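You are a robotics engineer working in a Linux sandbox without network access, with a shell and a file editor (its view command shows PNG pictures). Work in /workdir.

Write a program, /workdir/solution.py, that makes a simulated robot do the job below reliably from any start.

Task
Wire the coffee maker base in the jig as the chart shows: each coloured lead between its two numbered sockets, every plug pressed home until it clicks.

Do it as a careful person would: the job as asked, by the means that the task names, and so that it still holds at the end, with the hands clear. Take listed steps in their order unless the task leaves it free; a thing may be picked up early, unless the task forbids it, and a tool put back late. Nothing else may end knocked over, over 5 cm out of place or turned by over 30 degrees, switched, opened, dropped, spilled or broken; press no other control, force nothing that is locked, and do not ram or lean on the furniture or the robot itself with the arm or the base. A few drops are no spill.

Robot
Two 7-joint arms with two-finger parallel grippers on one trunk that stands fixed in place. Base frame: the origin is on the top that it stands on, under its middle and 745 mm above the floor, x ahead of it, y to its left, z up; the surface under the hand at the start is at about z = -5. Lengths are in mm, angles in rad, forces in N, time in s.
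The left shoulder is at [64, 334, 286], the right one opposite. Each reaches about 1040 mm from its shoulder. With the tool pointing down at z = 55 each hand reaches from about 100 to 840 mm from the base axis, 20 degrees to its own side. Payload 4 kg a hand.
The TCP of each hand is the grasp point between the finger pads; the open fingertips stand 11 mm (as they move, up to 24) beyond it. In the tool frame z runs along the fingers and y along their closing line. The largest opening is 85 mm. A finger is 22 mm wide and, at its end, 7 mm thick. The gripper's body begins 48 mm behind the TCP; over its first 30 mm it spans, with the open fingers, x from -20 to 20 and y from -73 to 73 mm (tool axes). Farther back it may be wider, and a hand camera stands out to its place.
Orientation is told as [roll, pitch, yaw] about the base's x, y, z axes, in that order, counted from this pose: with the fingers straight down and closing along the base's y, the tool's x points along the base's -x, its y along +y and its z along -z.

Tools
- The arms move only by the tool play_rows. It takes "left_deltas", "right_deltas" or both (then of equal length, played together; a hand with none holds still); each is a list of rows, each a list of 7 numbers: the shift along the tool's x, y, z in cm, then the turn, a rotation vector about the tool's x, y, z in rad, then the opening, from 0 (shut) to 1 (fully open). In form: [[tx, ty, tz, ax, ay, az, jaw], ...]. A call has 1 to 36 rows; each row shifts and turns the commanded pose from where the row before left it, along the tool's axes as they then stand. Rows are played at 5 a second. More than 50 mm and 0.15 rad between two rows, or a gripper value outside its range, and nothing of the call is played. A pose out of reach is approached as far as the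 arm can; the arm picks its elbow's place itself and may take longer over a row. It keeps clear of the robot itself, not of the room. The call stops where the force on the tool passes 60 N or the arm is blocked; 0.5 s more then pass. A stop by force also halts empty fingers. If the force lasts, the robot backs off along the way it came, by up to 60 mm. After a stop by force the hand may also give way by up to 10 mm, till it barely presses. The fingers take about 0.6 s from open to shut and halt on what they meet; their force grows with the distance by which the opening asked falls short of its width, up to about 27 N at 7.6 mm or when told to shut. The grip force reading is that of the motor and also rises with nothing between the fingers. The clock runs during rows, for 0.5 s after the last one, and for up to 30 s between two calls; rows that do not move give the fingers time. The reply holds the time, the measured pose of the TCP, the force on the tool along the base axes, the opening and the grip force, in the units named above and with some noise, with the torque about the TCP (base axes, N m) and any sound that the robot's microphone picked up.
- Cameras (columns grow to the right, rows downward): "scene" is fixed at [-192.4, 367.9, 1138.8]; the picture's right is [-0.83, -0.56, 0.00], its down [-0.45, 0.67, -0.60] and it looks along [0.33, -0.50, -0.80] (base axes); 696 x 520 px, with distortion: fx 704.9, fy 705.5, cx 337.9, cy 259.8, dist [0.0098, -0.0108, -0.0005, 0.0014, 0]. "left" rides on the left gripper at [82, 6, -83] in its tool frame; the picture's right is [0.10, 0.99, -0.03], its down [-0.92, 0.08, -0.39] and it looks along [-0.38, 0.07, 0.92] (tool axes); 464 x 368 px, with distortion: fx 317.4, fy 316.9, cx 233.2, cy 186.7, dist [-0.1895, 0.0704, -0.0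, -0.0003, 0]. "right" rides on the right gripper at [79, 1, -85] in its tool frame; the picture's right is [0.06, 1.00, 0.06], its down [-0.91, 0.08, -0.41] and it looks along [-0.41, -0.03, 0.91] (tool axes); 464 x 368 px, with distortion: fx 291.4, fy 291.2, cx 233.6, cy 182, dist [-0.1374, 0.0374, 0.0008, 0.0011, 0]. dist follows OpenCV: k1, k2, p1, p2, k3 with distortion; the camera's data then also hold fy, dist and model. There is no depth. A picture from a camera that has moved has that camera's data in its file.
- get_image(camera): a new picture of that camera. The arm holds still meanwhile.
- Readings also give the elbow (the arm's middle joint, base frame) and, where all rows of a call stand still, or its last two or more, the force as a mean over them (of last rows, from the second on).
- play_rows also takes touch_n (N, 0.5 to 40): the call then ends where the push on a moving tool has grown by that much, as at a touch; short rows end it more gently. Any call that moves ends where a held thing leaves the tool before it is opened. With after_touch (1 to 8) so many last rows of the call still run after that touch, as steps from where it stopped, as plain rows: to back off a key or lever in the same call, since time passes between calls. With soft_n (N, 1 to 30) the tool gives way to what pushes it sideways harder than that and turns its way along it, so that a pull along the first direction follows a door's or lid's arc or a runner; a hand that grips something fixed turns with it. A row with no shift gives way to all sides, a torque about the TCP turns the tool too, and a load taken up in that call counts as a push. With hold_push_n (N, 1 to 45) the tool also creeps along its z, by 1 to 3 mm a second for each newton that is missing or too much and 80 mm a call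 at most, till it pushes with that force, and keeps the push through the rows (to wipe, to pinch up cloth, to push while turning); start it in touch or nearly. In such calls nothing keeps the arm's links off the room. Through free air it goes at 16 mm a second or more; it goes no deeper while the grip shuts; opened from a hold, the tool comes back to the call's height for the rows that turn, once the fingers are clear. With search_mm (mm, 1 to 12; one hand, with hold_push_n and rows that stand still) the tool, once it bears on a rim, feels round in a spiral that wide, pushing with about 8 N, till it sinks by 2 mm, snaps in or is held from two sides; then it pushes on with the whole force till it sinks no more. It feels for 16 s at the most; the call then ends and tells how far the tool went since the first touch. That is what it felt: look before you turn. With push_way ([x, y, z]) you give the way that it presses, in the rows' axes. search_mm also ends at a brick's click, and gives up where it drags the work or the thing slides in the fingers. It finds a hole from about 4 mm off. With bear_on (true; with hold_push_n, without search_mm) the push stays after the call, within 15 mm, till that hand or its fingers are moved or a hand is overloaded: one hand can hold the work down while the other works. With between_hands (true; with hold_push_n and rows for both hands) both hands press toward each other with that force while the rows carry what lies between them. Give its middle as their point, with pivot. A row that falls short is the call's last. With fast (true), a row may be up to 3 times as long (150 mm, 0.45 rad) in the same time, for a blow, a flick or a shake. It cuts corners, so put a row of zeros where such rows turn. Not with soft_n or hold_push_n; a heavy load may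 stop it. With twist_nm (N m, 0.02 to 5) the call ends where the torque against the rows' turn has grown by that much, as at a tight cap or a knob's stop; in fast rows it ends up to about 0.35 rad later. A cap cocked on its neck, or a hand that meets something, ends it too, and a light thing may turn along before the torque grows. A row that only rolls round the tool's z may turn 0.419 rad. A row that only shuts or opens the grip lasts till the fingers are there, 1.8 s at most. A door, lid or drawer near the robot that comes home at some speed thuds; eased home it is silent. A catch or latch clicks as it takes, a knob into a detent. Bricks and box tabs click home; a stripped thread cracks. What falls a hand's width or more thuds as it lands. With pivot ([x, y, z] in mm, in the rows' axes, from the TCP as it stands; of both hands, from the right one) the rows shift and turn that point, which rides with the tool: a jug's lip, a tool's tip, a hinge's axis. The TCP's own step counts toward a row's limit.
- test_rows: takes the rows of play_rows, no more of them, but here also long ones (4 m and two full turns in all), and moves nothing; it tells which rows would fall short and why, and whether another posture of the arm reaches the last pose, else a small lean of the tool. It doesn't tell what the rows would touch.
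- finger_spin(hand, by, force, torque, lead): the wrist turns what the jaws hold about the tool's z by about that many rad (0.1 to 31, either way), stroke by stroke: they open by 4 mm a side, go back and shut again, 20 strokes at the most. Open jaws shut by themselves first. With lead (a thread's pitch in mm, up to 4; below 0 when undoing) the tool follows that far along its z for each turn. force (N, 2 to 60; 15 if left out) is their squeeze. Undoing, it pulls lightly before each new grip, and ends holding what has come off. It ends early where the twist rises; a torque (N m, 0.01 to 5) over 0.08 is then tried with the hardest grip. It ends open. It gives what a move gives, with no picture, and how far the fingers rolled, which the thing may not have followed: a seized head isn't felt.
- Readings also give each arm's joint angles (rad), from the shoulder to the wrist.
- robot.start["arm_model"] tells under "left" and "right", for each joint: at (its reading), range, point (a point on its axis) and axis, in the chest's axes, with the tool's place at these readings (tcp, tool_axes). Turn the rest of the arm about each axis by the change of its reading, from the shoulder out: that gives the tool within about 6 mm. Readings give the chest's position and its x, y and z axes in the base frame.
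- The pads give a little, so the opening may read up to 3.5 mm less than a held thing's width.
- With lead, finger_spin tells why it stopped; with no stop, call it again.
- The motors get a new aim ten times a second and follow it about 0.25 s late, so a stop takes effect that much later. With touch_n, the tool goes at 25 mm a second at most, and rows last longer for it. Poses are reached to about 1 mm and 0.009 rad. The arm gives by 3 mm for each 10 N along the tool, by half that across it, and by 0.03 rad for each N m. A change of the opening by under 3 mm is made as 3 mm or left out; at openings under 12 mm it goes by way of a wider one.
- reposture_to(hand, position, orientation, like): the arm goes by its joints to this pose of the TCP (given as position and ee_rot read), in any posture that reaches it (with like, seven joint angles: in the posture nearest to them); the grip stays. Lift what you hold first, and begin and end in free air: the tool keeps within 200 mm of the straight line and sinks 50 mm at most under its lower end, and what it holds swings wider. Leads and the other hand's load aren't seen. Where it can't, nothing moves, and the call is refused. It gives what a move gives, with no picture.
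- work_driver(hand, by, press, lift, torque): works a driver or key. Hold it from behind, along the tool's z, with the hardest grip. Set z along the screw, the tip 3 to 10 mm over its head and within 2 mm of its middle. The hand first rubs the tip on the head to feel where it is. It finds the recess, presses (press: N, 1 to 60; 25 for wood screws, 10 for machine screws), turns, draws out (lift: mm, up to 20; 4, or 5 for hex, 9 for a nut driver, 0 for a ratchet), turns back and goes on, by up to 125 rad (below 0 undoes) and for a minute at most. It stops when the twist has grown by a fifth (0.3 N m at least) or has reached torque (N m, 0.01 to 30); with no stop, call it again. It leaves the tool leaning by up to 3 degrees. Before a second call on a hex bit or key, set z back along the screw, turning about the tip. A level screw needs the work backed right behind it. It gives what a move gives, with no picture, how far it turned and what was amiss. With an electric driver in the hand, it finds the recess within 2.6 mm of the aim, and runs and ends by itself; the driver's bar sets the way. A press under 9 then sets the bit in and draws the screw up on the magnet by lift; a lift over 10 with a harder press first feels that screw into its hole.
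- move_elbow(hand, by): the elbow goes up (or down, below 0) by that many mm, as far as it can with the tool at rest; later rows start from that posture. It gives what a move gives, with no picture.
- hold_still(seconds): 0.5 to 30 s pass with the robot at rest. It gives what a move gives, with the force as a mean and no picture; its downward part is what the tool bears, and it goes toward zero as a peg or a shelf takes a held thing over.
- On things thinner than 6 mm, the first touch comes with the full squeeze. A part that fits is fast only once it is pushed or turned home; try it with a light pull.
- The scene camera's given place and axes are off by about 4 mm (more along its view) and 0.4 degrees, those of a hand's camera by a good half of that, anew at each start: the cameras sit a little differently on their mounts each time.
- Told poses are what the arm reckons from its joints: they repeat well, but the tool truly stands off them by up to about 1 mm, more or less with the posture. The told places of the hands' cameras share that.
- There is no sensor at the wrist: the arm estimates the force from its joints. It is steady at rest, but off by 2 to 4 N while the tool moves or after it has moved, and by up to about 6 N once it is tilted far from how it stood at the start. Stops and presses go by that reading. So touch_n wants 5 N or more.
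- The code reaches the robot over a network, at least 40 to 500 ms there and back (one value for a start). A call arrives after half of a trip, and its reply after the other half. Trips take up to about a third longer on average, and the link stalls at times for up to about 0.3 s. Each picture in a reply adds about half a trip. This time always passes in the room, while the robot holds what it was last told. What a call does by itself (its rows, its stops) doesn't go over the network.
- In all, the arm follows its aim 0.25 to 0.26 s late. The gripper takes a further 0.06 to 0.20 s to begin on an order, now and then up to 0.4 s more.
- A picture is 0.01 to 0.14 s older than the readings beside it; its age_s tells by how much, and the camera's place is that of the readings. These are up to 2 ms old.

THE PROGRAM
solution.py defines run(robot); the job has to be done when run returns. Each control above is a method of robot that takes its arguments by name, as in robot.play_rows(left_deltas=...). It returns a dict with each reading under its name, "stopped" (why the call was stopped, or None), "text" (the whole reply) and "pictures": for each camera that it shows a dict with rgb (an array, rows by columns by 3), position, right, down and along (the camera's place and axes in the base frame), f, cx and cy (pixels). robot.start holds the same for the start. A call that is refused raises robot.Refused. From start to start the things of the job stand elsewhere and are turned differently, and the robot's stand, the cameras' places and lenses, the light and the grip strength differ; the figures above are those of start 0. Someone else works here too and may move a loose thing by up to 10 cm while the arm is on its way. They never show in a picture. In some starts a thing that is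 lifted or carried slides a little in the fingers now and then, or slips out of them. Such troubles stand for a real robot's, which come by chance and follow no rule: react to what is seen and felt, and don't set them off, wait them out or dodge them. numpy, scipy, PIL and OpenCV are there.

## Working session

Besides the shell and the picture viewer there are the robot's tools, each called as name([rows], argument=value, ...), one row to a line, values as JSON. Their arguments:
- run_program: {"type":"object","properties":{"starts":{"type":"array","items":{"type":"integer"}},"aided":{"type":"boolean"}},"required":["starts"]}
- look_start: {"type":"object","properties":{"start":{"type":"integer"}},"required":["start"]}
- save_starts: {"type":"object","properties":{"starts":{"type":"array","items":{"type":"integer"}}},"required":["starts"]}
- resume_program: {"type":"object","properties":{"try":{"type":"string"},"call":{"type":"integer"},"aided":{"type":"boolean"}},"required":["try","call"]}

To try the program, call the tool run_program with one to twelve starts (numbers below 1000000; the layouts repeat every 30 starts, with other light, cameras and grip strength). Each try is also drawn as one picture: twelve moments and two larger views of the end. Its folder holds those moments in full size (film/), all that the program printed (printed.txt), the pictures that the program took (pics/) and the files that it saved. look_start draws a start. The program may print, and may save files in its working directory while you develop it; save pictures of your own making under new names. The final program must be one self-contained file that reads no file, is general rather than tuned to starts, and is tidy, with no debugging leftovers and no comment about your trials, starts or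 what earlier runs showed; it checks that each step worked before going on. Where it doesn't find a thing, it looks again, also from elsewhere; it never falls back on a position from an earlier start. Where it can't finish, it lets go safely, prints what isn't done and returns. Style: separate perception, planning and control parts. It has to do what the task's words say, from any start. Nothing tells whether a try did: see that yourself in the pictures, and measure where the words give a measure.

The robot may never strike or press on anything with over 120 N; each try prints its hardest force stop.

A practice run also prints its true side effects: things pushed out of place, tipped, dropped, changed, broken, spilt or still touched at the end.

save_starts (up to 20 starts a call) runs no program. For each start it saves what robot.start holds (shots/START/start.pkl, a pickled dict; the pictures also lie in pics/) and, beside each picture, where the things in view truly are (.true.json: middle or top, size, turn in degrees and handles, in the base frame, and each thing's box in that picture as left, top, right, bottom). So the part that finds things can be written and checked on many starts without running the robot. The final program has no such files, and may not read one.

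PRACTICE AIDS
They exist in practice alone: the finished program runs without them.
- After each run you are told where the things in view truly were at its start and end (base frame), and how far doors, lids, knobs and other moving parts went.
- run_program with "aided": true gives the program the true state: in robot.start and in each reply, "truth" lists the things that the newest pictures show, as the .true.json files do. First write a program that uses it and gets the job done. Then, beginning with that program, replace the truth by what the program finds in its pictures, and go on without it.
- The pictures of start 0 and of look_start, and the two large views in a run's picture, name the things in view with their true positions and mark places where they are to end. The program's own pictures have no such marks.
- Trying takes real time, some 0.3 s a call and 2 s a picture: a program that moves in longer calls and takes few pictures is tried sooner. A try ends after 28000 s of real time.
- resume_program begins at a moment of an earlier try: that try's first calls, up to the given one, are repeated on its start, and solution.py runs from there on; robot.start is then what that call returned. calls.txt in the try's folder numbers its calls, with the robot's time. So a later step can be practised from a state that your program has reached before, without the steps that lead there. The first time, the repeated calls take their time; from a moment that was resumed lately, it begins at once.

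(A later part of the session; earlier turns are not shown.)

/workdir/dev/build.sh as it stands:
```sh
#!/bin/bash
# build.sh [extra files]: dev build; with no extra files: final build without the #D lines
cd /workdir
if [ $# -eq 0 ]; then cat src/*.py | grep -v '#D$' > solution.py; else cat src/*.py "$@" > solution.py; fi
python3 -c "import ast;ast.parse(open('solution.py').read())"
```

```bash
cd /workdir && cat src/50_motion.py src/52_cords.py src/54_grasps.py
```

```text
# =============================================================================
# Planning
# =============================================================================

TRAVEL_HEIGHT = 95.0  # of the fingertips over the bench: above plugs and cords


class Reach:
    """What one arm can do, judged from the place of its wrist with the elbow up. Takes many poses at once."""

    def __init__(self, model, chest):
        points = chest.outward(model["point"])
        self.shoulder = np.array([*points[0, :2], points[1, 2]])
        self.upper, self.fore = norm(points[3] - points[1]), norm(points[5] - points[3])
        self.hand = norm(chest.outward(model["tcp"]) - points[5])
        self.near, self.far = (self.span(bend) for bend in (model["range"][3][1], 0.25))
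        self.max_bend, self.max_spin = model["range"][5][1], model["range"][6][1]
        self.turn_sign = float(np.sign(model["axis"][0][2]))
        self.spin_sign = np.sign(np.dot(model["axis"][6], model["tool_axes"][2]))

    def span(self, bend):
        return np.sqrt(self.upper ** 2 + self.fore ** 2 + 2 * self.upper * self.fore * np.cos(bend))

    def wrist(self, p, pointing):
        return p - self.hand * pointing

    def elbow(self, wrist):
        span = np.clip(norm(wrist - self.shoulder), self.near, self.far)[..., None]
        out = unit(wrist - self.shoulder)
        along = (self.upper ** 2 - self.fore ** 2 + span ** 2) / (2 * span)
        return self.shoulder + along * out + np.sqrt(self.upper ** 2 - along ** 2) * unit(UP - out * out[..., 2:])

    def neutral(self, p, pointing):
        """The tool's axes with the last joint at the middle of its range."""
        return swing(-UP, pointing) @ rot_z(heading(self.wrist(p, pointing) - self.shoulder) + np.pi) @ TOOL_DOWN

    def spin(self, p, R):
        local = np.swapaxes(self.neutral(p, R[..., 2]), -1, -2) @ R
        return np.arctan2(local[..., 1, 0], local[..., 0, 0])

    def turn(self, start_p, start_R, p, R):
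        """How far the tool turns about the vertical between two poses, with the last joint within its range."""
        ends = [heading(self.wrist(p, R[..., 2]) - self.shoulder) - self.spin(p, R)
                for p, R in ((start_p, start_R), (p, R))]
        return ends[1] - ends[0]

    def slack(self, p, R):
        """Roughly how many mm a pose lies within the arm's limits."""
        wrist = self.wrist(p, R[..., 2])
        span = norm(wrist - self.shoulder)
        bend = np.arccos(np.clip(np.sum(unit(wrist - self.elbow(wrist)) * R[..., 2], -1), -1, 1))
        return np.min([span - self.near, self.far - span, norm((wrist - self.shoulder)[..., :2]) - 190,
                       wrist[..., 0] - self.shoulder[0] + 60, 200 * (self.max_bend - bend),
                       100 * (self.max_spin - 0.1 - np.abs(self.spin(p, R)))], 0)

    def lean(self, p, pointing):
        """The nearest way to point that keeps the wrist within reach."""
        for _ in range(12):
            out = self.wrist(p, pointing) - self.shoulder
            pointing = unit(p - self.shoulder - unit(out) * np.clip(norm(out), self.near + 8, self.far)[..., None])
        return pointing


class Space:
    """The solid things that one arm has to keep clear of."""

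    def __init__(self, reach, bench, work, room):
        self.reach, self.bench, self.work, self.room = reach, bench, work, room

    def distance(self, points):
        """Distance from the nearest solid; true up to 60 mm."""
        flat = points.reshape(-1, 3)
        best = flat[:, 2] - self.bench
        for solids, chosen in ((self.work, np.flatnonzero(best < 140)), (self.room, np.arange(len(flat)))):
            if len(chosen):
                part = flat[chosen]
                middle = part.mean(0)
                extent = norm(part - middle).max() + 60
                for solid in solids:
                    if solid.distance(middle) < extent:
                        best[chosen] = np.minimum(best[chosen], solid.distance(part))
        return best.reshape(points.shape[:-1])

    def clearance(self, p, R):
        """Free space round the hand, behind the fingers, and round the forearm."""
        wrist = self.reach.wrist(p, R[..., 2])[..., None, :]
        forearm = wrist + (self.reach.elbow(wrist) - wrist) * np.array([[0.25], [0.5], [0.75], [1.0]])
        centres = np.concatenate([placed(HAND_BALLS[:, :3], p, R), forearm], -2)
        return (self.distance(centres) - np.r_[HAND_BALLS[:, 3], [50.0] * 4]).min(-1)

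    def headroom(self, p, R, opening):
        """How far the whole hand is over the travel height."""
        fingers = placed(finger_points(opening, opening), p, R)[..., 2].min(-1)
        hand = (placed(HAND_BALLS[:, :3], p, R)[..., 2] - HAND_BALLS[:, 3]).min(-1)
        return np.minimum(fingers, hand) - self.bench - TRAVEL_HEIGHT

    def travel_clearance(self, p, R, opening):
        tips = np.array([(0, side * (opening / 2 + 4), fingertip_reach(opening) - 8) for side in (-1, 1)])
        return np.minimum(self.clearance(p, R), self.distance(placed(tips, p, R)).min(-1) - 15)

    def above(self, pose, opening, extra=0.0):
        """The pose lifted to the travel height."""
        return pose.shifted(UP * max(0.0, extra - self.headroom(pose.p, pose.R, opening)))


def routes(space, start, spin, goal, opening, extra=0.0, turn=None):
    """Ways through free air from start to goal, the best first: pairs of poses and the last joint's final spin.

    With turn, only ways that turn the tool about the vertical by that much are given.
    """
    reach = space.reach
    first = spin + wrap(reach.spin(start.p, start.R) - spin)
    last = reach.spin(goal.p, goal.R)
    needed = min(8.0, *(space.travel_clearance(end.p, end.R, opening) - 2 for end in (start, goal)))
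    tilt = rot_vector(swing(start.R[:, 2], goal.R[:, 2]))
    for final in (last, last - np.copysign(2 * np.pi, last)):
        if abs(final) > reach.max_spin + 0.6:
            continue
        for back, up in ((0, 0), (30, 20), (-30, 20), (70, 40), (-70, 40), (120, 80), (-120, 80), (40, 200)):
            length = norm(goal.p - start.p) + 2 * np.hypot(back, up)
            t = np.linspace(0, 1, int(max(length / 25, (abs(final - first) + norm(tilt)) / 0.2)) + 2)[:, None]
            p = start.p + t * (goal.p - start.p) + np.sin(np.pi * t) * (-back, 0, up)
            pointing = reach.lean(p, rot(t * tilt) @ start.R[:, 2])
            R = reach.neutral(p, pointing) @ rot_z(first + t[:, 0] * (final - first))
            R[0], R[-1] = start.R, goal.R
            p[1:-1, 2] += np.maximum(0, extra - space.headroom(p, R, opening))[1:-1]
            if turn is not None and abs(rot_vector(R[1:] @ np.swapaxes(R[:-1], 1, 2))[:, 2].sum() - turn) > np.pi:
                break
            if space.travel_clearance(p, R, opening).min() >= needed:
                yield [Pose(*pair) for pair in zip(p[1:], R[1:])], final
                break


def viewpoints(space, jig, start, spin, view, target, ranges, earlier, opening, turned=False):
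    """Tool poses from which the hand's camera sees a target, the best first.

    They are near the start and look from other sides than the earlier views did; with turned,
    they also differ from these in the tool's axes, which shows how the camera is mounted.
    """
    camera = view.tool.inverse() @ view.pose
    leans = [np.eye(3)] + [rot(tilt * level(way)) for tilt in (0.3, 0.55) for way in np.arange(8) * np.pi / 4]
    axes = (np.array(leans)[:, None] @ rot_z(np.arange(12) * np.pi / 6) @ TOOL_DOWN).reshape(-1, 3, 3)
    axes = np.r_[axes, [start.R]]
    sights = [(0, -0.1, 1)] if turned else [(0, 0, 1), (0, -0.28, 1), (-0.35, -0.1, 1), (0.35, -0.1, 1)]
    spots = camera.outward(np.concatenate([unit(sights) * distance for distance in ranges]))
    R = np.repeat(axes, len(spots), 0)
    p = target - (spots @ np.swapaxes(axes, 1, 2)).reshape(-1, 3)
    keep = (space.reach.slack(p, R) > 12) & (space.headroom(p, R, opening) > 0)
    p, R = p[keep], R[keep]
    eye = p + R @ camera.p
    sight = unit(eye - target)
    around = target + 8 * level(np.arange(8) * np.pi / 4) + 4 * UP
    cost = (norm(p - start.p) / 250 + np.abs(space.reach.spin(p, R) - spin) * 0.35
            + norm(R[..., 2] - start.R[:, 2]) * 0.5 + (1 + R[:, 2, 2]) * 3 + norm(eye - target) / 70
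            + 12 * np.maximum(0, 0.75 - sight[:, 2]) + 10 * jig.hides(eye[:, None], around[None]).mean(-1)
            + np.maximum(0, 40 - space.reach.slack(p, R)) / 40)
    for other in earlier:
        cost += 4 * np.maximum(0, 1 - norm(sight - unit(other.pose.p - target)) / 0.8) ** 1.5
        if turned:
            cost += 5 * np.maximum(0, 1 - norm(R[..., 0] - other.tool.R[:, 0]) / 1.5)
    if not earlier:
        cost += 8 * (1 - sight[:, 2])
    cost[space.travel_clearance(p, R, opening) < 18] = np.inf
    while len(cost) and np.isfinite(cost.min()):
        best = cost.argmin()
        yield Pose(p[best], R[best])
        cost[(norm(p - p[best]) < 60) & (norm((R - R[best]).reshape(-1, 9)) < 0.6)] = np.inf


@dataclass
class CordShapes:
    """For each of many cases, the several shapes in which a cord could come to rest, seen from above."""
    lines: np.ndarray  # points along each shape, as x + iy
    turnings: np.ndarray  # how far its heading turns from the first plug to the second
    strains: np.ndarray  # its bending energy; 1 for a half circle
    ends: tuple

    @property
    def strain(self):
        return self.strains.min(-1)

    @property
    def turning(self):
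        return np.take_along_axis(self.turnings, self.strains.argmin(-1)[..., None], -1)[..., 0]

    def distance(self, points):
        """The level distance of points from the likeliest shape of a single case."""
        return np.abs(self.lines[self.strains.argmin()] - (points[..., :1] + 1j * points[..., 1:2])).min(-1)

    def cost(self, keep_off):
        """How unwelcome each case is: strained, or likely near places given as (point, radius, margin, weight)."""
        def nearness(lines, point, radius, margin, weight):
            gap = np.abs(lines - complex(*point[:2])).min(-1) - radius
            return weight * (np.exp(-(np.maximum(gap, 0) / margin) ** 2) - np.minimum(gap, 0) / 40)

        costs = (sum(nearness(self.lines, *place) for place in keep_off)
                 + sum(nearness(self.lines[..., 5:-5], end, 8, 14, 1.5) for end in self.ends))
        return 0.6 * self.strain + np.max(costs * np.exp(2 * (self.strain[..., None] - self.strains)), -1)


def cord_shapes(first, first_heading, second, second_heading, turning=None):
    """The level shapes of a cord between two plugs, for many headings of their sleeves and, if known, turnings."""
    start, end = (h[..., None] for h in np.broadcast_arrays(first_heading, second_heading))
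    origin = complex(*first[:2]) + SLEEVE_END[1] * np.exp(1j * start)
    chord = (complex(*second[:2]) + SLEEVE_END[1] * np.exp(1j * end) - origin) / CORD_LENGTH
    t, orders = (np.arange(40) + 0.5) / 40, np.arange(1, 6)
    waves = np.sin(np.pi * orders[:, None] * t)
    turning = (end + np.pi - start) % (2 * np.pi) - (0, 2 * np.pi) if turning is None else turning[..., None]
    turning = np.repeat(turning, 4, -1)
    bends = np.zeros(turning.shape + orders.shape)
    bends[..., :2] = CORNERS[:turning.shape[-1], 1:]
    for _ in range(30):
        way = np.exp(1j * (start[..., None] + turning[..., None] * t + bends @ waves))
        miss, slope = chord - way.mean(-1), 1j * way @ waves.T / len(t)
        slope = np.stack([slope.real, slope.imag], -2)
        eased = np.swapaxes(slope / orders ** 2, -1, -2)
        wanted = slope @ bends[..., None] + np.stack([miss.real, miss.imag], -1)[..., None]
        step = (eased @ np.linalg.solve(slope @ eased + 1e-5 * np.eye(2), wanted))[..., 0] - bends
        bends += 0.5 * step / np.maximum(1, norm(step))[..., None]
    strain = (turning / np.pi) ** 2 + np.sum((orders * bends) ** 2, -1) / 2 + 60 * np.abs(miss)
    return CordShapes(origin[..., None] + np.cumsum(way, -1) * CORD_LENGTH / len(t), turning, strain, (first, second))


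def cord_between(plug, mate):
    return cord_shapes(plug.middle, plug.heading, mate.middle, mate.heading)


HEADINGS = np.radians(np.arange(-180, 180, 15))
ENTRY = 26.0  # the last straight stretch of the hand's way to a grasp
RELEASE = 8.0  # how much wider than a thing the fingers open to leave it
CARRY = 12.0  # how much higher than an empty hand a full one travels


@functools.lru_cache
def plug_grasps(scale):
    """All ways to hold a plug with its pin free: the tool's places and axes in the plug's frame, and their costs."""
    width = 2 * BODY_HALF[0] * scale
    tip = fingertip_reach(width)
    sleeve = Rod(SLEEVE_END * scale * UP, SLEEVE_END * scale * (1, 2, 1), SLEEVE_RADIUS * scale)
    across, up = np.meshgrid(np.linspace(-5, 5, 11), np.linspace(1.5, 18.5, 18))
    fingers = finger_points(width, width)
    grasps = []
    for quarter, tilt in itertools.product(range(4), np.radians(np.arange(-70, 71, 10))):
        upright = rot_z(quarter * np.pi / 2) @ TOOL_DOWN
        face = scale * (across.reshape(-1, 1) * upright[:, 0] + up.reshape(-1, 1) * UP)
        R = upright @ rot((0, tilt, 0))
        short_of_sleeve = (BODY_MIDDLE - SLEEVE_END)[2] * np.cos(tilt) - SLEEVE_RADIUS - 1.1
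        for side, depth in itertools.product((0, -1.7, 1.7, -3.5, 3.5, -7, 7, -10, 10), (short_of_sleeve, 0, 2.5, 5.5)):
            tool = Pose(BODY_MIDDLE * scale + R @ (side, 0, depth * scale - tip), R)
            local, points = tool.inward(face), tool.outward(fingers)
            held = np.mean((np.abs(local[:, 0]) < FINGER_HALF_WIDTH) & (local[:, 2] < tip))
            if held > 0.17 and points[:, 2].min() > 2.5 and sleeve.distance(points).min() > 0.9:
                hides_pin = R[1, 0] > 0.3
                grasps.append((tool.p, R, 3 * (1 - held) ** 2 + 0.8 * abs(tilt) + 0.03 * abs(side) + 0.5 * hides_pin))
    return tuple(map(np.array, zip(*grasps)))


def pose_cost(space, p, R, shut, wide):
    """The cost of working with the tool at many poses, between two openings; infinite where it can't be done."""
    cost = np.full(len(p), np.inf)
    slack = space.reach.slack(p, R)
    lift = np.maximum(0, 10 - space.headroom(p, R, wide))[:, None] * UP
    slack = np.minimum(slack, space.reach.slack(p + lift, R) + 5)
    chosen = np.flatnonzero((slack > 0) & (R[:, 2, 2] < -0.3))
    hand = np.minimum(*(space.clearance(p[chosen] + by, R[chosen]) for by in (0, lift[chosen])))
    chosen, hand = chosen[hand > 2], hand[hand > 2]
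    fingers = space.distance(placed(finger_points(shut, wide), p[chosen], R[chosen])).min(-1)
    cost[chosen] = (np.where(fingers > 0.8, 2.5 * np.exp(-np.abs(fingers) / 1.2), np.inf) + 1.5 * np.exp(-hand / 8)
                    + 2 * np.exp(-slack[chosen] / 20) + 1.5 * (1 + R[chosen, 2, 2]))
    return cost


def entry_way(R):
    """The direction from which the open fingers come onto a thing: upward, but along the pads."""
    return unit(UP - R[..., 1] * R[..., 2:, 1])


def snag_costs(cords, p, R, opening, harmless):
    """For many grasps, the cost of the points of cords that would lie between the fingers or under them."""
    x, y, z = np.moveaxis((cords - p[:, None]) @ R, -1, 0)
    beside = np.abs(y) - opening / 2
    met = (np.abs(x) < FINGER_HALF_WIDTH + 1) & (z > -20) & (z < fingertip_reach(opening) + 1) & ~harmless
    return 6 * np.tanh(np.sum(met & (beside < 1.5), -1) / 12) + 1.5 * np.tanh(np.sum(met & (beside < 8), -1) / 20)


def pick_costs(space, plug, cords):
    """For each way to hold a plug: the cost of picking it up so, and the opening to come with."""
    p, R, cost = plug_grasps(plug.scale)
    p, R = plug.pose.outward(p), plug.pose.R @ R
    openings = plug.width + np.array([14.0, 9.0, 5.0])
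    costs = np.array([pose_cost(space, p, R, plug.width, opening) + extra
                      for opening, extra in zip(openings, (0, 0.2, 0.7))])
    for row, opening in zip(costs, openings):
        for back in (0.3 * ENTRY, ENTRY):
            fingers = placed(finger_points(opening, opening), p + back * entry_way(R), R)
            row[space.distance(fingers).min(-1) < 0.8] = np.inf
    cords = cords[norm(cords - plug.middle) < 55]
    cost = cost + snag_costs(cords, p, R, openings[1], norm(cords - plug.at(SLEEVE_END)) < 12)
    return cost + costs.min(0), openings[costs.argmin(0)]


@dataclass
class Move:
    """One arm takes a plug to a socket, to a hole of a rack or, by its cord, to the open bench."""
    cost: float
    arm: object
    plug: Plug
    hold: Pose  # of the tool, in the plug's frame
    opening: float
    goal: Pose  # of the plug
    turn: float  # about the vertical on the way; None if either way round will do
    socket: int = 0
    dangle: float = 0.0  # the length of cord between the fingers and the plug

    @property
    def grasp(self):
        return self.plug.pose @ self.hold


def later_work(cell, colour):
    """The places that a lead's cord should keep off."""
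    taken = {plug.socket for plug in cell.plugs}.union(cell.chart.wiring[colour])
    return ([(cell.jig.socket(number), 0, 24, 6) for number in SOCKETS if number not in taken]
            + [(plug.middle, 8, 10, 1.5) if plug.socket else (plug.middle, 8, 22, 3)
               for plug in cell.plugs if plug.colour != colour]
            + [(post.a, post.radius, 15, 3) for post in cell.posts])


def cord_costs(cell, plug, mate, place, headings):
    """For each heading of a plug at a new place: the cost of its cord's shape, and the turn that leads there."""
    end = cord_shapes(place, headings, mate.middle, mate.heading)
    turns = cord_between(plug, mate).turning - end.turning
    return end.cost(later_work(cell, plug.colour)) + 0.1 * turns ** 2, turns


def first_socket_costs(cell, plug, mate, hole, last):
    """The same for the first plug of a lead; its mate turns a little in the rack, and will follow to the socket last."""
    turns, yields = wrap(HEADINGS - plug.heading), np.array([-1.0, 0.0, 1.0])
    turning = cord_between(plug, mate).turning - turns[:, None]
    between = cord_shapes(hole, HEADINGS[:, None], mate.middle, mate.heading + yields, turning + yields)
    end = cord_shapes(hole, HEADINGS[:, None], last, HEADINGS)
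    return ((end.cost(later_work(cell, plug.colour)) + 0.1 * (end.turning - turning) ** 2).min(1)
            + 0.5 * between.strain.min(1) + (norm(hole - mate.middle) / 190) ** 4 + 0.1 * turns ** 2), turns


def hole_targets(cell, plug):
    """Where a plug could go: its lead's free sockets and, if it lies loose, the racks' free holes.

    For each hole and heading: the plug's place and axes, the socket's number, the cost, and the turn on the way.
    """
    jig, mate = cell.jig, cell.mate(plug)
    others = np.array([other.middle for other in cell.plugs if other is not plug])
    targets = []
    for number, last in itertools.permutations(cell.chart.wiring[plug.colour]):
        hole = jig.socket(number)
        if not mate.socket:
            targets.append((hole, number, *first_socket_costs(cell, plug, mate, hole, jig.socket(last))))
        elif mate.socket == last:
            targets.append((hole, number, *cord_costs(cell, plug, mate, hole, HEADINGS)))
    if not plug.stands_in(jig.holes()):
        for hole in jig.rack_holes():
            if norm(others - hole).min() > 24 and norm(hole - mate.middle) < 0.75 * CORD_LENGTH:
                costs, turns = cord_costs(cell, plug, mate, hole, HEADINGS)
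                targets.append((hole, 0, costs + 2.5, turns))
    holes, sockets, costs, turns = zip(*targets)
    return (np.repeat(holes, len(HEADINGS), 0), rot_z(np.tile(HEADINGS, len(holes)) - np.pi / 2),
            np.repeat(sockets, len(HEADINGS)), np.ravel(costs), np.ravel(turns))


def best_of_each_kind(costs, R, count):
    """The indices of the few cheapest usable grasps for each way to turn the tool."""
    usable = np.argsort(costs)[:np.isfinite(costs).sum()]
    kinds = np.unique(R[usable].reshape(-1, 9).round(3), axis=0, return_inverse=True)[1].ravel()
    return usable[np.array([np.sum(kinds[:i] == kind) < count for i, kind in enumerate(kinds)], bool)]


def put_costs(space, plug, targets, grasps):
    """The tool's places and axes, and the costs, for bringing a plug to each target (columns) in each grasp (rows)."""
    holes, goal_R, sockets, costs, _ = targets
    hold_p, hold_R, weakness = (part[grasps] for part in plug_grasps(plug.scale))
    p, R = holes + np.einsum("tij,gj->gti", goal_R, hold_p), goal_R @ hold_R[:, None]
    cost = pose_cost(space, p.reshape(-1, 3), R.reshape(-1, 3, 3), plug.width, plug.width + RELEASE)
    return p, R, cost.reshape(p.shape[:2]) + costs + np.outer(weakness ** 2, sockets > 0)


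def hole_moves(cell, plug, cords=np.zeros((0, 3))):
    """The ways to bring a plug into a hole, given points of the cords round it; best first."""
    targets = holes, goal_R, sockets, _, turns = hole_targets(cell, plug)
    hold_p, hold_R, _ = plug_grasps(plug.scale)
    moves = []
    for arm in cell.arms:
        space = cell.space(arm, plug)
        pick_cost, openings = pick_costs(space, plug, cords)
        grasps = best_of_each_kind(pick_cost, hold_R, 3)
        p, R, cost = put_costs(space, plug, targets, grasps)
        turned = space.reach.turn(plug.pose.outward(hold_p[grasps, None]), plug.pose.R @ hold_R[grasps, None], p, R)
        wrong_way = np.abs(turned - turns) > np.pi
        cost += pick_cost[grasps, None] + 4 * wrong_way
        for _ in range(16):
            if np.isfinite(cost).any():
                best = row, target = np.unravel_index(cost.argmin(), cost.shape)
                grasp = grasps[row]
                moves.append(Move(cost[best], arm, plug, Pose(hold_p[grasp], hold_R[grasp]), openings[grasp],
                                  Pose(holes[target], goal_R[target]), None if wrong_way[best] else turns[target],
                                  int(sockets[target])))
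                cost[(norm(norm(R - R[best])) < 0.3) & (norm(holes - holes[target]) < 1)] = np.inf
    return sorted(moves, key=lambda move: move.cost)
```

```bash
cd /workdir && cat src/56_laying.py src/58_pins.py src/36_held.py; cat dev/hooks.py dev/common.py dev/t15.py dev/n.sh
```

```text
PINCH = 13.0  # the opening with which the fingers come onto a cord


def fallen(R):
    """The axes of a plug once it has fallen on its side or on its back."""
    R = swing(R[:, 2], level(heading(R[:, 2]))) @ R
    return swing(R[:, 1] if R[2, 1] > abs(R[2, 0]) else np.copysign(1, R[2, 0]) * R[:, 0], UP) @ R


def open_spots(cell, plug, mate):
    """Places on the bench, within a cord's reach, where a plug would lie clear of everything; and their costs."""
    space = cell.space(cell.arms[0], plug)
    spots = plane_grid(cell.jig.pose.shifted(plug.width / 2 * UP), 175, 300, 25).reshape(-1, 3)
    gaps = Space(space.reach, -np.inf, [], space.work + space.room).distance(spots)
    costs = 3 * np.exp(-gaps / 20) + norm(spots - plug.middle) / 200
    for colour in LEAD_COLOURS.keys() - {plug.colour}:
        if len(cell.lead(colour)) == 2:
            costs += 5 * np.exp(-(cord_between(*cell.lead(colour)).distance(spots) / 40) ** 2)
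    chosen = np.flatnonzero((gaps > 24) & (norm(spots - mate.middle) < 0.75 * CORD_LENGTH))
    chosen = chosen[np.argsort(costs[chosen])[:50]]
    return spots[chosen], costs[chosen]


def onward_costs(cell, plug, spots, turns):
    """The cost of bringing a plug into a hole once it lies at each of these spots, turned by so much."""
    targets, flat = hole_targets(cell, plug), fallen(plug.pose.R)
    hold_p, hold_R, weakness = plug_grasps(plug.scale)
    p, R = (hold_p - BODY_MIDDLE * plug.scale) @ flat.T, flat @ hold_R
    height = placed(finger_points(plug.width, plug.width), p, R)[..., 2].min(-1) + plug.width / 2
    halfway = (height > 1.8) & (R[:, 2, 2] < -0.45) & (hold_R[:, 2, 2] < -0.45)
    grasps = best_of_each_kind(np.where(halfway, weakness, np.inf), R, 1)
    to_turn = targets[-1] - turns[:, None]
    best = np.full(len(spots), 25.0)
    for arm in cell.arms:
        space = cell.space(arm, plug)
        for grasp, end_p, end_R, put in zip(grasps, *put_costs(space, plug, targets, grasps)):
            if np.isfinite(put).any():
                start_p, start_R = spots + rot_z(turns) @ p[grasp], rot_z(turns) @ R[grasp]
                wrong_way = np.abs(space.reach.turn(start_p[:, None], start_R[:, None], end_p, end_R) - to_turn) > np.pi
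                best = np.minimum(best, pose_cost(space, start_p, start_R, plug.width, 2 * plug.width) + weakness[grasp]
                                  + (put + 0.1 * to_turn ** 2 + 4 * wrong_way).min(1))
    return best


def resting_places(cell, plug):
    """The best ways to lay a plug down so that a hand can take it by its body: cost, place and turn."""
    mate = cell.mate(plug)
    spots, spot_costs = open_spots(cell, plug, mate)
    if not len(spots):
        return []
    costs, turns = np.swapaxes([cord_costs(cell, plug, mate, spot, plug.heading + HEADINGS) for spot in spots], 0, 1)
    onward = onward_costs(cell, plug, np.repeat(spots, len(HEADINGS), 0), turns.ravel()).reshape(turns.shape)
    costs += spot_costs[:, None] + ndimage.convolve1d(onward, (0.12, 0.76, 0.12), mode="wrap")
    places, rank = [], costs.copy()
    for _ in range(30):
        best = spot, _ = np.unravel_index(rank.argmin(), rank.shape)
        places.append((costs[best] + 2, spots[spot], turns[best]))
        rank += 0.7 * (norm(spots - spots[spot]) < 60)[:, None] * (np.abs(turns - turns[best]) < 0.4)
        rank[best] = np.inf
    return places


def cord_grasps(plug, cord):
    """Ways to pinch a cord, given as points from its plug on: the tool's places and axes, costs and lengths of cord."""
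    line = np.r_[plug.at(SLEEVE_END + np.outer((-8, -4, 0, 4), (0, 1, 0))), cord[2:]]
    lengths = np.cumsum(np.r_[-8, norm(np.diff(line, axis=0))])
    leans = [(rot((0, pitch, 0)) @ rot((roll, 0, 0)), abs(roll))
             for pitch, roll in itertools.product((0, -0.25, 0.25, -0.5, 0.5), repeat=2)]
    grasps = []
    for i in range(3, max(4, len(line) - 2), 2):
        stretch = line[i - 3:i + 4]
        along = unit(stretch[-1] - stretch[0])
        crooked = np.ptp(stretch @ level(heading(along) + np.pi / 2))
        for flip, (lean, awry), (depth, risk) in itertools.product((0, np.pi), leans, ((7, 0), (4.5, 0.4), (2.5, 1.5))):
            R = rot_z(heading(along) + flip) @ TOOL_DOWN @ lean
            grasps.append((line[i] - R[:, 2] * (fingertip_reach(PINCH) - depth), R,
                           awry + risk + lengths[i] / 15 + crooked / 4 + along[2] ** 2, lengths[i]))
    return tuple(map(np.array, zip(*grasps)))


def cord_moves(cell, plug, cord, cords):
    """The ways to take a plug by its cord, and by no other stretch of cord, and lay it on the open bench."""
    gaps = norm(cords[:, None] - cord)
    along = np.where(gaps.min(1) < 4.5, np.cumsum(np.r_[0, norm(np.diff(cord, axis=0))])[gaps.argmin(1)], np.inf)
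    along[plug.sleeve().distance(cords) < 2] = 0
    grasps, places, moves = cord_grasps(plug, cord), resting_places(cell, plug), []
    lowest = plug.at(np.r_[BODY_MIDDLE + CORNERS * BODY_HALF, [-PIN_LENGTH * UP]])[:, 2].min()
    for arm in cell.arms:
        space = cell.space(arm, plug)
        beside_plug = Space(space.reach, space.bench, space.work + [plug.body()], space.room)
        pick_cost = grasps[2] + pose_cost(beside_plug, *grasps[:2], 0, PINCH)
        usable = np.isfinite(pick_cost)
        p, R, _, lengths = (part[usable] for part in grasps)
        pick_cost[usable] += 1.5 * snag_costs(cords, p, R, PINCH, np.abs(along - lengths[:, None]) < 40)
        chosen = np.argsort(pick_cost)[:min(150, usable.sum())]
        p, R, _, lengths = (part[chosen] for part in grasps)
        for place_cost, spot, turn in places:
            middle = np.r_[spot[:2], plug.middle[2] - lowest + space.bench + 1]
            end_p, end_R = (p - plug.middle) @ rot_z(turn).T + middle, rot_z(turn) @ R
            lifts = np.maximum(0, space.bench + 4 - placed(finger_points(0, PINCH), end_p, end_R)[..., 2].min(-1))
            cost = place_cost + pick_cost[chosen] + pose_cost(space, end_p + lifts[:, None] * UP, end_R, 0, PINCH)
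            cost[np.abs(space.reach.turn(p, R, end_p, end_R) - turn) > np.pi] = np.inf
            for i in np.argsort(cost)[:min(3, np.isfinite(cost).sum())]:
                goal = plug_at(plug.colour, middle + lifts[i] * UP, rot_z(turn) @ plug.pose.R, plug.scale).pose
                moves.append(Move(cost[i], arm, plug, plug.pose.inverse() @ Pose(p[i], R[i]), PINCH, goal, turn,
                                  dangle=lengths[i]))
    return sorted(moves, key=lambda move: move.cost)


class PinGuesses:
    """How far the tip of a held plug's pin may be from where it is thought to be.

    Many guesses, some with the plug slid and turned in the fingers, are weighed by what is seen and felt.
    """

    COUNT = 40000

    def __init__(self, closing):
        self.rng = rng = np.random.default_rng(0)
        sideways, shape = unit(np.cross(closing, UP)), (self.COUNT, 1)
        slid = rng.random(shape) < 0.4
        self.body = (rng.standard_t(4, (self.COUNT, 3)) * (0.45, 0.45, 0.35)
                     + slid * (rng.normal(0, 0.8, shape) * sideways - np.abs(rng.normal(0, 3, shape)) * UP))
        self.tip = self.body + rng.standard_t(3, shape) * np.where(slid, 1.3, 0.2) * sideways
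        self.weights = np.ones(self.COUNT)

    def weigh(self, deviations):
        self.weights *= (1 + deviations ** 2 / 4) ** -2.5
        self.weights /= self.weights.sum()

    def see(self, offset, across):
        self.weigh((self.body @ across - offset) / 0.55)

    def feel(self, reached):
        """The tip, as thought, was stopped at this place from the middle of the hole."""
        tip = reached + self.tip
        off = norm(tip[:, :2])
        self.weights[off < CATCH] *= 0.1
        self.weigh((tip[:, 2] + 0.5 + FUNNEL_SLOPE * np.clip(FUNNEL - off, 0, FUNNEL - CATCH)) / 0.3)
        self.tip += 0.08 * self.rng.standard_t(2, self.tip.shape).clip(-40, 40)

    def likeliest(self):
        edges = np.arange(-8.1, 8.2, 0.2)
        density = ndimage.gaussian_filter(np.histogram2d(*self.tip.T[:2], edges, weights=self.weights)[0], 3)
        spot = edges[list(np.unravel_index(density.argmax(), density.shape))] + 0.1
        return np.r_[spot, np.average(self.tip[:, 2], weights=self.weights * np.exp(-norm(self.tip[:, :2] - spot)))]


EDGE_BLUR = 0.5  # how much larger than it is a plug shows from so near


def held_offset(view, jig, plug):
    """By how much a plug between the fingers shows beyond where it is thought to be; None if its edge isn't seen.

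    The camera only tells this across its line of sight, so that direction is returned too.
    """
    closing = view.tool.R[:, 1]
    corners = plug.at(BODY_MIDDLE + CORNERS * BODY_CORE)
    corners -= np.outer((corners - plug.middle) @ closing, closing)
    edge = plug.middle
    for _ in range(2):
        across = unit(np.cross(closing, edge - view.pose.p))
        edge = corners[np.argmax(corners @ across)] + across * BODY_ROUNDING * plug.scale
    steps = np.arange(-5, 10, 0.1)
    columns = np.array([-4.4, -4.0, -3.6, 3.6, 4.0, 4.4]) * plug.scale
    pixels = view.project(edge + steps[:, None] * across + columns[:, None, None] * closing)
    covered = sample(lead_cover(view, plug.colour), pixels) > 0.5
    ends = [steps[line.argmin()] for line in covered if line[0] and not line.all()]
    if len(ends) < 4 or np.ptp(np.percentile(ends, (25, 75))) > 0.8:
        return None
    offset = float(np.median(ends))
    if sample(look_alikes(view, jig, plug.colour), view.project(edge + offset * across)) > 0:
        return None
    return offset - EDGE_BLUR, across


def trace_cord(views, jig, plug, length):
    """Points along a plug's cord from its sleeve on, as far as the pictures show it."""
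    step, kept = 4.0, 120
    kicks = np.array(list(itertools.product((-0.3, -0.12, 0, 0.12, 0.3), repeat=2)))
    ridges = [cv2.GaussianBlur(lead_cover(view, plug.colour), (0, 0), 1.1 / view.mm_per_pixel(plug.middle))
              for view in views]
    clear = [view.unhidden * (1 - look_alikes(view, jig, plug.colour)) for view in views]
    ways = unit(np.c_[4 * kicks, np.ones(len(kicks))]) @ swing(UP, plug.pose.R[:, 1]).T
    paths, costs = np.tile(plug.at(SLEEVE_END), (len(ways), 1, 1)), 2 * np.sum(kicks ** 2, -1, keepdims=True)
    for _ in range(int(length / step)):
        turned = unit(np.c_[kicks, np.ones(len(kicks))] @ np.swapaxes(swing(UP, ways), 1, 2))
        points = paths[:, -1:] + step * turned
        misses = [np.where((sample(mask, view.project(points)) < 0.99) | jig.hides(view.pose.p, points + UP), 0.4,
                           1 - np.minimum(1, sample(ridge, view.project(points)) / 0.85))
                  for view, ridge, mask in zip(views, ridges, clear)]
        cost = (np.mean(misses, 0) + 1.5 * np.sum(kicks ** 2, -1)
                + 0.3 * np.maximum(0, CORD_RADIUS - 0.3 - jig.distance(points)))
        order = np.argsort(costs.sum(1, keepdims=True) + cost, None)[:8 * kept]
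        cells = np.c_[points.reshape(-1, 3)[order] / 0.5, turned.reshape(-1, 3)[order] / 0.2].round()
        path, kick = np.unravel_index(order[np.sort(np.unique(cells, axis=0, return_index=True)[1])[:kept]], cost.shape)
        paths = np.concatenate([paths[path], points[path, kick, None]], 1)
        ways, costs = turned[path, kick], np.c_[costs[path], cost[path, kick]]
    lost = np.flatnonzero(np.convolve(costs[0], np.ones(3) / 3, "valid") > 0.55)
    return paths[0, :max(lost[0], 1)] if len(lost) else paths[0]


def cord_points(views, jig, plugs):
    """The places at which three pictures agree that there is a cord, and no other one denies it."""
    solids = [plug.body() for plug in plugs]
    heights = jig.pose.p + np.arange(1.5, 90, 1.5)[:, None] * UP
    found = [np.zeros((0, 3))]
    for colour in LEAD_COLOURS:
        clear = [view.unhidden * (1 - look_alikes(view, jig, colour)) * (1 - view.silhouette(solids, 1.0))
                 for view in views]
        covers = [lead_cover(view, colour) * mask for view, mask in zip(views, clear)]
        for source, cover in zip(views[:-2], covers):
            pixels = np.argwhere(cover > 0.7)[::2, ::-1]
            if len(pixels):
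                pixels = pixels[np.all(np.abs(jig.pose.inward(source.on_plane(pixels, jig.pose.p))) < LEAD_AREA, -1)]
            if len(pixels):
                points = np.concatenate([source.on_plane(pixels, height) for height in heights])
                hits = np.array([sample(cover, view.project(points)) > 0.5 for view, cover in zip(views, covers)])
                points, hits = points[hits.sum(0) >= 3], hits[:, hits.sum(0) >= 3]
                denied = [(sample(mask, view.project(points)) > 0.99) & ~jig.hides(view.pose.p, points + UP) & ~hit
                          for view, mask, hit in zip(views, clear, hits)]
                found.append(points[~np.any(denied, 0) & (jig.distance(points) > 0)])
    return np.unique(np.round(np.concatenate(found) / 1.5), axis=0) * 1.5


# ---- dev hooks
import pickle as _pk, time as _tm, sys as _sys
np.set_printoptions(precision=1,suppress=True,linewidth=200)
_N=[0]; _T0=_tm.time(); TAG=['']; _LOG=open('calls.log','w')
_call=Link.call
def _c(self,control,**a):
    r=_call(self,control,**a); _N[0]+=1
    h=next((k.split('_')[0] for k in a if k.endswith('_deltas')),a.get('hand'))
    ex=[l for l in r['text'].split('\n') if not l.startswith(('left_','right_','clock','chest','left joints','right joints','taken','every row'))]
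    o={k:v for k,v in a.items() if not k.endswith('_deltas')}
    s=f"#{_N[0]} {_tm.time()-_T0:.0f}s t={self.readings.get('clock')} {control} {h} {len(a.get(f'{h}_deltas',[]))} {o or ''}"
    if h and h+'_position' in r: s+=f" p{r[h+'_position']} F{r[h+'_ft_force']} w{r[h+'_width']} q{np.round(r[h+'_joint angles'],2).tolist()}"
    print(s,ex or '',file=_LOG,flush=True)
    return r
Link.call=_c
_look=Arm.look
def _l(self):
    v=_look(self); R=self.link.readings
    _pk.dump(dict(pic=R['pictures'][self.side],side=self.side,p=v.tool.p,R=v.tool.R,w=v.opening,tag=TAG[0],truth=R.get('truth'),twist=self.mount.twist.copy(),jig=CELL[0].jig.state if CELL and CELL[0].survey else None),open(f'v{_N[0]:04d}.pkl','wb'))
    return v
Arm.look=_l
CELL=[]
_ci=Cell.__init__
def _ci2(self,robot): CELL.append(self); _ci(self,robot)
Cell.__init__=_ci2
_NOTES=open('notes.log','w')
def _fmt(x):
    if isinstance(x,(float,np.floating)): return f'{x:.2f}'
    if isinstance(x,np.ndarray): return '['+' '.join(f'{v:.2f}' if np.abs(x).max()<1.2 else f'{v:.1f}' for v in x.ravel())+']'
    if isinstance(x,tuple): return '('+' '.join(map(_fmt,x))+')'
    return str(x)
def note(*a): print(f'#{_N[0]}',*map(_fmt,a),file=_NOTES,flush=True)
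def truly(plug):
    T=[t for t in CELL[0].link.readings.get('truth') or [] if t['name']==plug.colour+' plug']
    if not T: return ''
    c=plug.at((0,4,5)); t=min(T,key=lambda t:norm(c-t['centre'])); R=plug.pose.R
    return f"err{_fmt(c-t['centre'])} yaw{np.degrees(wrap(heading(R[:,0])+np.pi-np.radians(t['yaw']))):.0f} tilt{np.degrees(plug.tilt):.0f}/{t['tilt']}"
def show(m,jig):
    a=m.plug.pose@m.hold; b=m.goal@m.hold
    return f"{m.cost:.1f} {m.arm.side[0]} x{jig.pose.inward(m.plug.middle)[0]:.0f}>{m.socket} h{np.degrees(heading(m.goal.R[:,1])):.0f} {'y' if abs(m.hold.R[1,1])>.5 else 'x'} t{np.degrees(np.arccos(min(1,-a.R[2,2]))):.0f}/{np.degrees(np.arccos(min(1,-b.R[2,2]))):.0f} turn{m.turn and round(np.degrees(m.turn))}"+(f" s{m.dangle:.0f} to{_fmt(jig.pose.inward(m.goal.p)[:2])}" if m.dangle else '')
import glob,pickle,sys,json,time
sys.path.insert(0,'/workdir/dev')
for _f in sorted(glob.glob('/workdir/src/*.py')): exec(compile(open(_f).read(),_f,'exec'))
from mont import mont
np.set_printoptions(precision=2,suppress=True,linewidth=160)
def save(name,rgb): cv2.imwrite('/workdir/dev/'+name+'.png',np.ascontiguousarray(rgb[...,::-1]) if rgb.ndim==3 else rgb)
def gridded(v,frame,hx,hy,step,g=10):
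    im=np.ascontiguousarray(sample(v.rgb,v.project(plane_grid(frame,hx,hy,step))))
    im=(255*(im/255.)**.7).astype(np.uint8); o=im.copy()
    for x in range(-hx//g*g+g,hx,g):
        X=int(round((x+hx)/step)); cv2.line(o,(X,0),(X,9999),(255,255,0),1)
        if x%(2*g)==0: cv2.putText(im,str(x),(X-10,12),0,.4,(255,0,255),1); cv2.putText(o,str(x),(X-10,12),0,.4,(255,0,255),1)
    for y in range(-hy//g*g+g,hy,g):
        Y=int(round((y+hy)/step)); cv2.line(o,(0,Y),(9999,Y),(255,255,0),1)
        if y%(2*g)==0: cv2.putText(im,str(y),(0,Y+4),0,.4,(255,0,255),1); cv2.putText(o,str(y),(0,Y+4),0,.4,(255,0,255),1)
    return cv2.addWeighted(im,.75,o,.25,0)
def load_run(d):
    """views of a run, with the final mounts and jig"""
    D=[pickle.load(open(f,'rb')) for f in sorted(glob.glob(d+'/v*.pkl'))]
    M={}
    for x in D:
        M.setdefault(x['side'],Mount()).twist=x['twist']
    V=[]
    for x in D:
        v=View(x['pic'],M[x['side']],Pose(x['p'],x['R']),x['w']); v.tag=x['tag']; v.truth=x['truth']; v.side=x['side']; V.append(v)
    J=[x['jig'] for x in D if x['jig'] is not None]
    for m in M.values(): balance_colours([v for v in V if v.mount is m][:6],Jig(J[-1]))
    return V,Jig(J[-1])
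RUNS=sorted(glob.glob('/workdir/runs/00[89]_*'))
def DBG(*a): print(*[np.round(x,2) if not isinstance(x,str) else x for x in a],end=" | ")
def vs_truth(plug,T):
    c=plug.at((0,4,5)); t=min([t for t in T if t['name']==plug.colour+' plug'],key=lambda t:norm(c-t['centre']))
    R=plug.pose.R
    return f"d{np.round(c-t['centre'],1)} yaw{np.degrees(wrap(heading(R[:,0])+np.pi-np.radians(t['yaw']))):.0f} tilt {np.degrees(np.arccos(R[2,2])):.0f}/{t['tilt']}"
class FakeRobot:
    def __init__(s,n): s.start=pickle.load(open(f'/workdir/shots/{n%30}/start.pkl','rb'))
def fake_cell(d):
    n=int(d.split('start')[1]); f=f'/tmp/cell{n}.pkl'
    import os
    cell=Cell(FakeRobot(n))
    if not os.path.exists(f):
        V,jig=load_run(d); v=[v for v in V if v.tag=='chart'][0]
        T=[t for t in v.truth if 'chart' in t['name']][0]
        F=Pose((*T['centre'][:2],T['foot_top_z'][0]),rot_z(np.radians(T['yaw']+90)))@Pose((-T['size'][1]/2,0,0),rot((0,-CHART_SLOPE,0)))
        chart=Chart(F,T['size'][0]/420,{'brown': [1, 3], 'red': [4, 5], 'blue': [2, 6], 'green': [7, 8]})
        P=[]
        for t in [t for v in V for t in v.truth if 'plug' in t['name']]:
            c=t['name'].split()[0]
            if any(norm(p.middle-t['centre'])<15 for p in P): continue
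            g=[v for v in V if isinstance(v.tag,dict) and norm(np.subtract(v.tag['centre'],t['centre']))<5]
            if t['tilt']: P.append(find_plugs(g,jig,c,np.array(t['centre']),25)[0].plug)
            else:
                R=rot_z(np.radians(t['yaw']+180)); P.append(Plug(c,Pose(t['centre']-R@(0,4,5)*jig.scale,R),jig.scale))
        pickle.dump((jig.state,chart,P),open(f,'wb'))
    st,cell.chart,cell.plugs=pickle.load(open(f,'rb')); cell.survey=Survey(Jig(st))
    return cell
def show(m,jig):
    a=m.plug.pose@m.hold; b=m.goal@m.hold
    return f"{m.cost:.1f} {m.arm.side[0]} x{jig.pose.inward(m.plug.middle)[0]:.0f}>{m.socket} h{np.degrees(heading(m.goal.R[:,1])):.0f} {'y' if abs(m.hold.R[1,1])>.5 else 'x'} t{np.degrees(np.arccos(min(1,-a.R[2,2]))):.0f}/{np.degrees(np.arccos(min(1,-b.R[2,2]))):.0f} turn{m.turn and round(np.degrees(m.turn))}"
def note(*a): print(*a)
exec(open('/workdir/dev/common.py').read())
import os
for d in RUNS[int(sys.argv[1])::2]:
    cell=fake_cell(d); jig=cell.jig; n=int(d.split('start')[1])
    for p in [p for p in cell.plugs if not p.stands_in(jig.holes())]:
        t=time.time(); M=hole_moves(cell,p); print(n,p.colour,jig.pose.inward(p.middle).round(),'h%.0f'%np.degrees(p.heading),'direct:',M and show(M[0],jig),'%.1fs'%(time.time()-t))
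        f=f'/tmp/cd{n}_{cell.plugs.index(p)}.pkl'
        if not os.path.exists(f):
            V,_=load_run(d); g=[v for v in V if isinstance(v.tag,dict) and norm(np.subtract(v.tag['centre'],p.middle))<12]
            pickle.dump(trace_cord(g,jig,p,130),open(f,'wb'))
        cord=pickle.load(open(f,'rb')); t=time.time(); M=cord_moves(cell,p,cord)
        if M:
            m=M[0]; q=plug_at(p.colour,np.r_[m.goal.outward(BODY_MIDDLE*p.scale)[:2],jig.bench+p.width/2],fallen(m.goal.R),p.scale); txt=show(m,jig); o=p.pose; p.pose=q.pose; N=hole_moves(cell,p); N=N and show(N[0],jig); p.pose=o
            print('    cord',len(cord),txt,'s%.0f'%m.dangle,jig.pose.inward(q.middle).round(),'then',N,'%.1fs'%(time.time()-t))
        else: print('    NO CORD MOVE')
#!/bin/bash
# n.sh run start from to
grep -v "search\|no way\|close\|press\|cal \|out of reach" /workdir/runs/$1_start$2/notes.log | awk -v a=$3 -v b=$4 '{n=substr($1,2)+0; if(n>=a&&n<=b)print}' | cut -c1-${5:-125}
```

```bash
cd /workdir && sed -i 's/M=cord_moves(cell,p,cord)/M=cord_moves(cell,p,cord,cord.copy())/' dev/t15.py && export OMP_NUM_THREADS=1 && (timeout 500 python3 dev/t15.py 0 > /tmp/a0.txt 2>&1 & timeout 500 python3 dev/t15.py 1 > /tmp/a1.txt 2>&1; wait); cat /tmp/a0.txt /tmp/a1.txt | cut -c1-170; dev/build.sh dev/hooks.py
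```

```text
2 red [ -25. -141.   17.] h7 direct: 6.7 l x-25>5 h-75 y t24/10 turn-82 3.1s
    cord 33 25.4 r x-25>0 h7 y t20/20 turn0.0 s84 [-175. -100.    7.] then 10.6 r x-175>0 h-30 y t40/50 turn-31 3.6s
30 brown [-88. 156.  26.] h122 direct: 2.6 l x-88>3 h150 x t4/0 turn28 5.1s
    cord 33 19.5 l x-88>0 h107 x t0/0 turn-15 s12 [-100.  225.    7.] then 9.9 l x-100>0 h30 x t40/50 turn-150 4.2s
30 brown [-14. 147.  16.] h133 direct: [] 1.6s
    cord 33 16.3 l x-14>0 h103 x t0/0 turn-30 s21 [-75. 225.   7.] then 7.9 l x-75>0 h120 y t50/40 turn17 4.6s
36 red [  -9. -145.   11.] h-123 direct: [] 2.0s
    cord 33 17.9 r x-9>0 h177 y t14/14 turn-60 s28 [ 125. -225.    7.] then 8.7 r x125>0 h-75 y t50/40 turn111 3.8s
38 red [ -80. -145.    8.] h22 direct: [] 1.6s
    NO CORD MOVE
40 red [ -18. -145.    8.] h-46 direct: [] 1.8s
    cord 33 21.1 r x-18>0 h-121 x t0/0 turn-75 s20 [ 125. -150.    7.] then 10.6 r x125>0 h-105 y t40/50 turn16 3.9s
42 brown [-17. 142.   9.] h95 direct: [] 1.8s
    cord 33 18.3 l x-17>0 h80 x t14/14 turn-15 s20 [-75. 250.   7.] then 8.5 r x-75>0 h60 y t60/30 turn-20 4.3s
48 blue [ 71. 156.  26.] h42 direct: 4.2 l x71>0 h30 x t2/0 turn-12 4.4s
    cord 33 16.2 l x71>0 h72 x t0/0 turn30 s5 [ 75. 225.   7.] then 9.6 r x75>0 h120 x t40/50 turn17 4.6s
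35 green [  74. -140.    9.] h-68 direct: [] 1.8s
    cord 33 20.4 r x74>0 h-128 x t0/0 turn-60 s28 [ 100. -225.    7.] then 11.0 l x100>0 h30 y t40/50 turn157 3.2s
37 green [  62. -148.    8.] h39 direct: [] 1.5s
    cord 33 25.0 r x62>0 h-66 y t0/0 turn-105 s92 [ 175. -225.    7.] then 9.5 r x175>0 h15 y t50/40 turn81 2.6s
39 red [ -50. -116.   18.] h-118 direct: [] 1.6s
    cord 33 23.8 l x-50>0 h-178 x t14/14 turn-60 s12 [-125.  -25.    7.] then 10.8 r x-125>0 h-120 y t40/50 turn58 3.1s
41 blue [ 32. 145.  19.] h-119 direct: 7.2 l x32>0 h135 y t5/30 turn-106 3.7s
    cord 33 18.9 l x32>0 h-164 y t0/0 turn-45 s44 [175. 150.   7.] then 8.1 r x175>0 h120 y t60/30 turn-67 5.4s
41 green [  22. -156.   27.] h-40 direct: 5.9 l x22>8 h30 x t3/0 turn70 4.8s
    cord 33 15.6 r x22>0 h-70 x t0/0 turn-30 s12 [150. -75.   7.] then 9.1 r x150>0 h-120 x t40/50 turn69 4.7s
47 blue [ 75. 143.   9.] h138 direct: [] 1.4s
    cord 33 18.9 r x75>0 h108 x t14/14 turn-30 s20 [-175.  225.    7.] then 9.7 l x-175>0 h150 y t60/30 turn42 5.1s
49 red [ -25. -150.    9.] h87 direct: [] 1.9s
    cord 33 21.6 l x-25>0 h177 x t14/14 turn90 s44 [-150.  -25.    7.] then 10.5 r x-150>0 h-150 y t40/50 turn33 3.9s
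```

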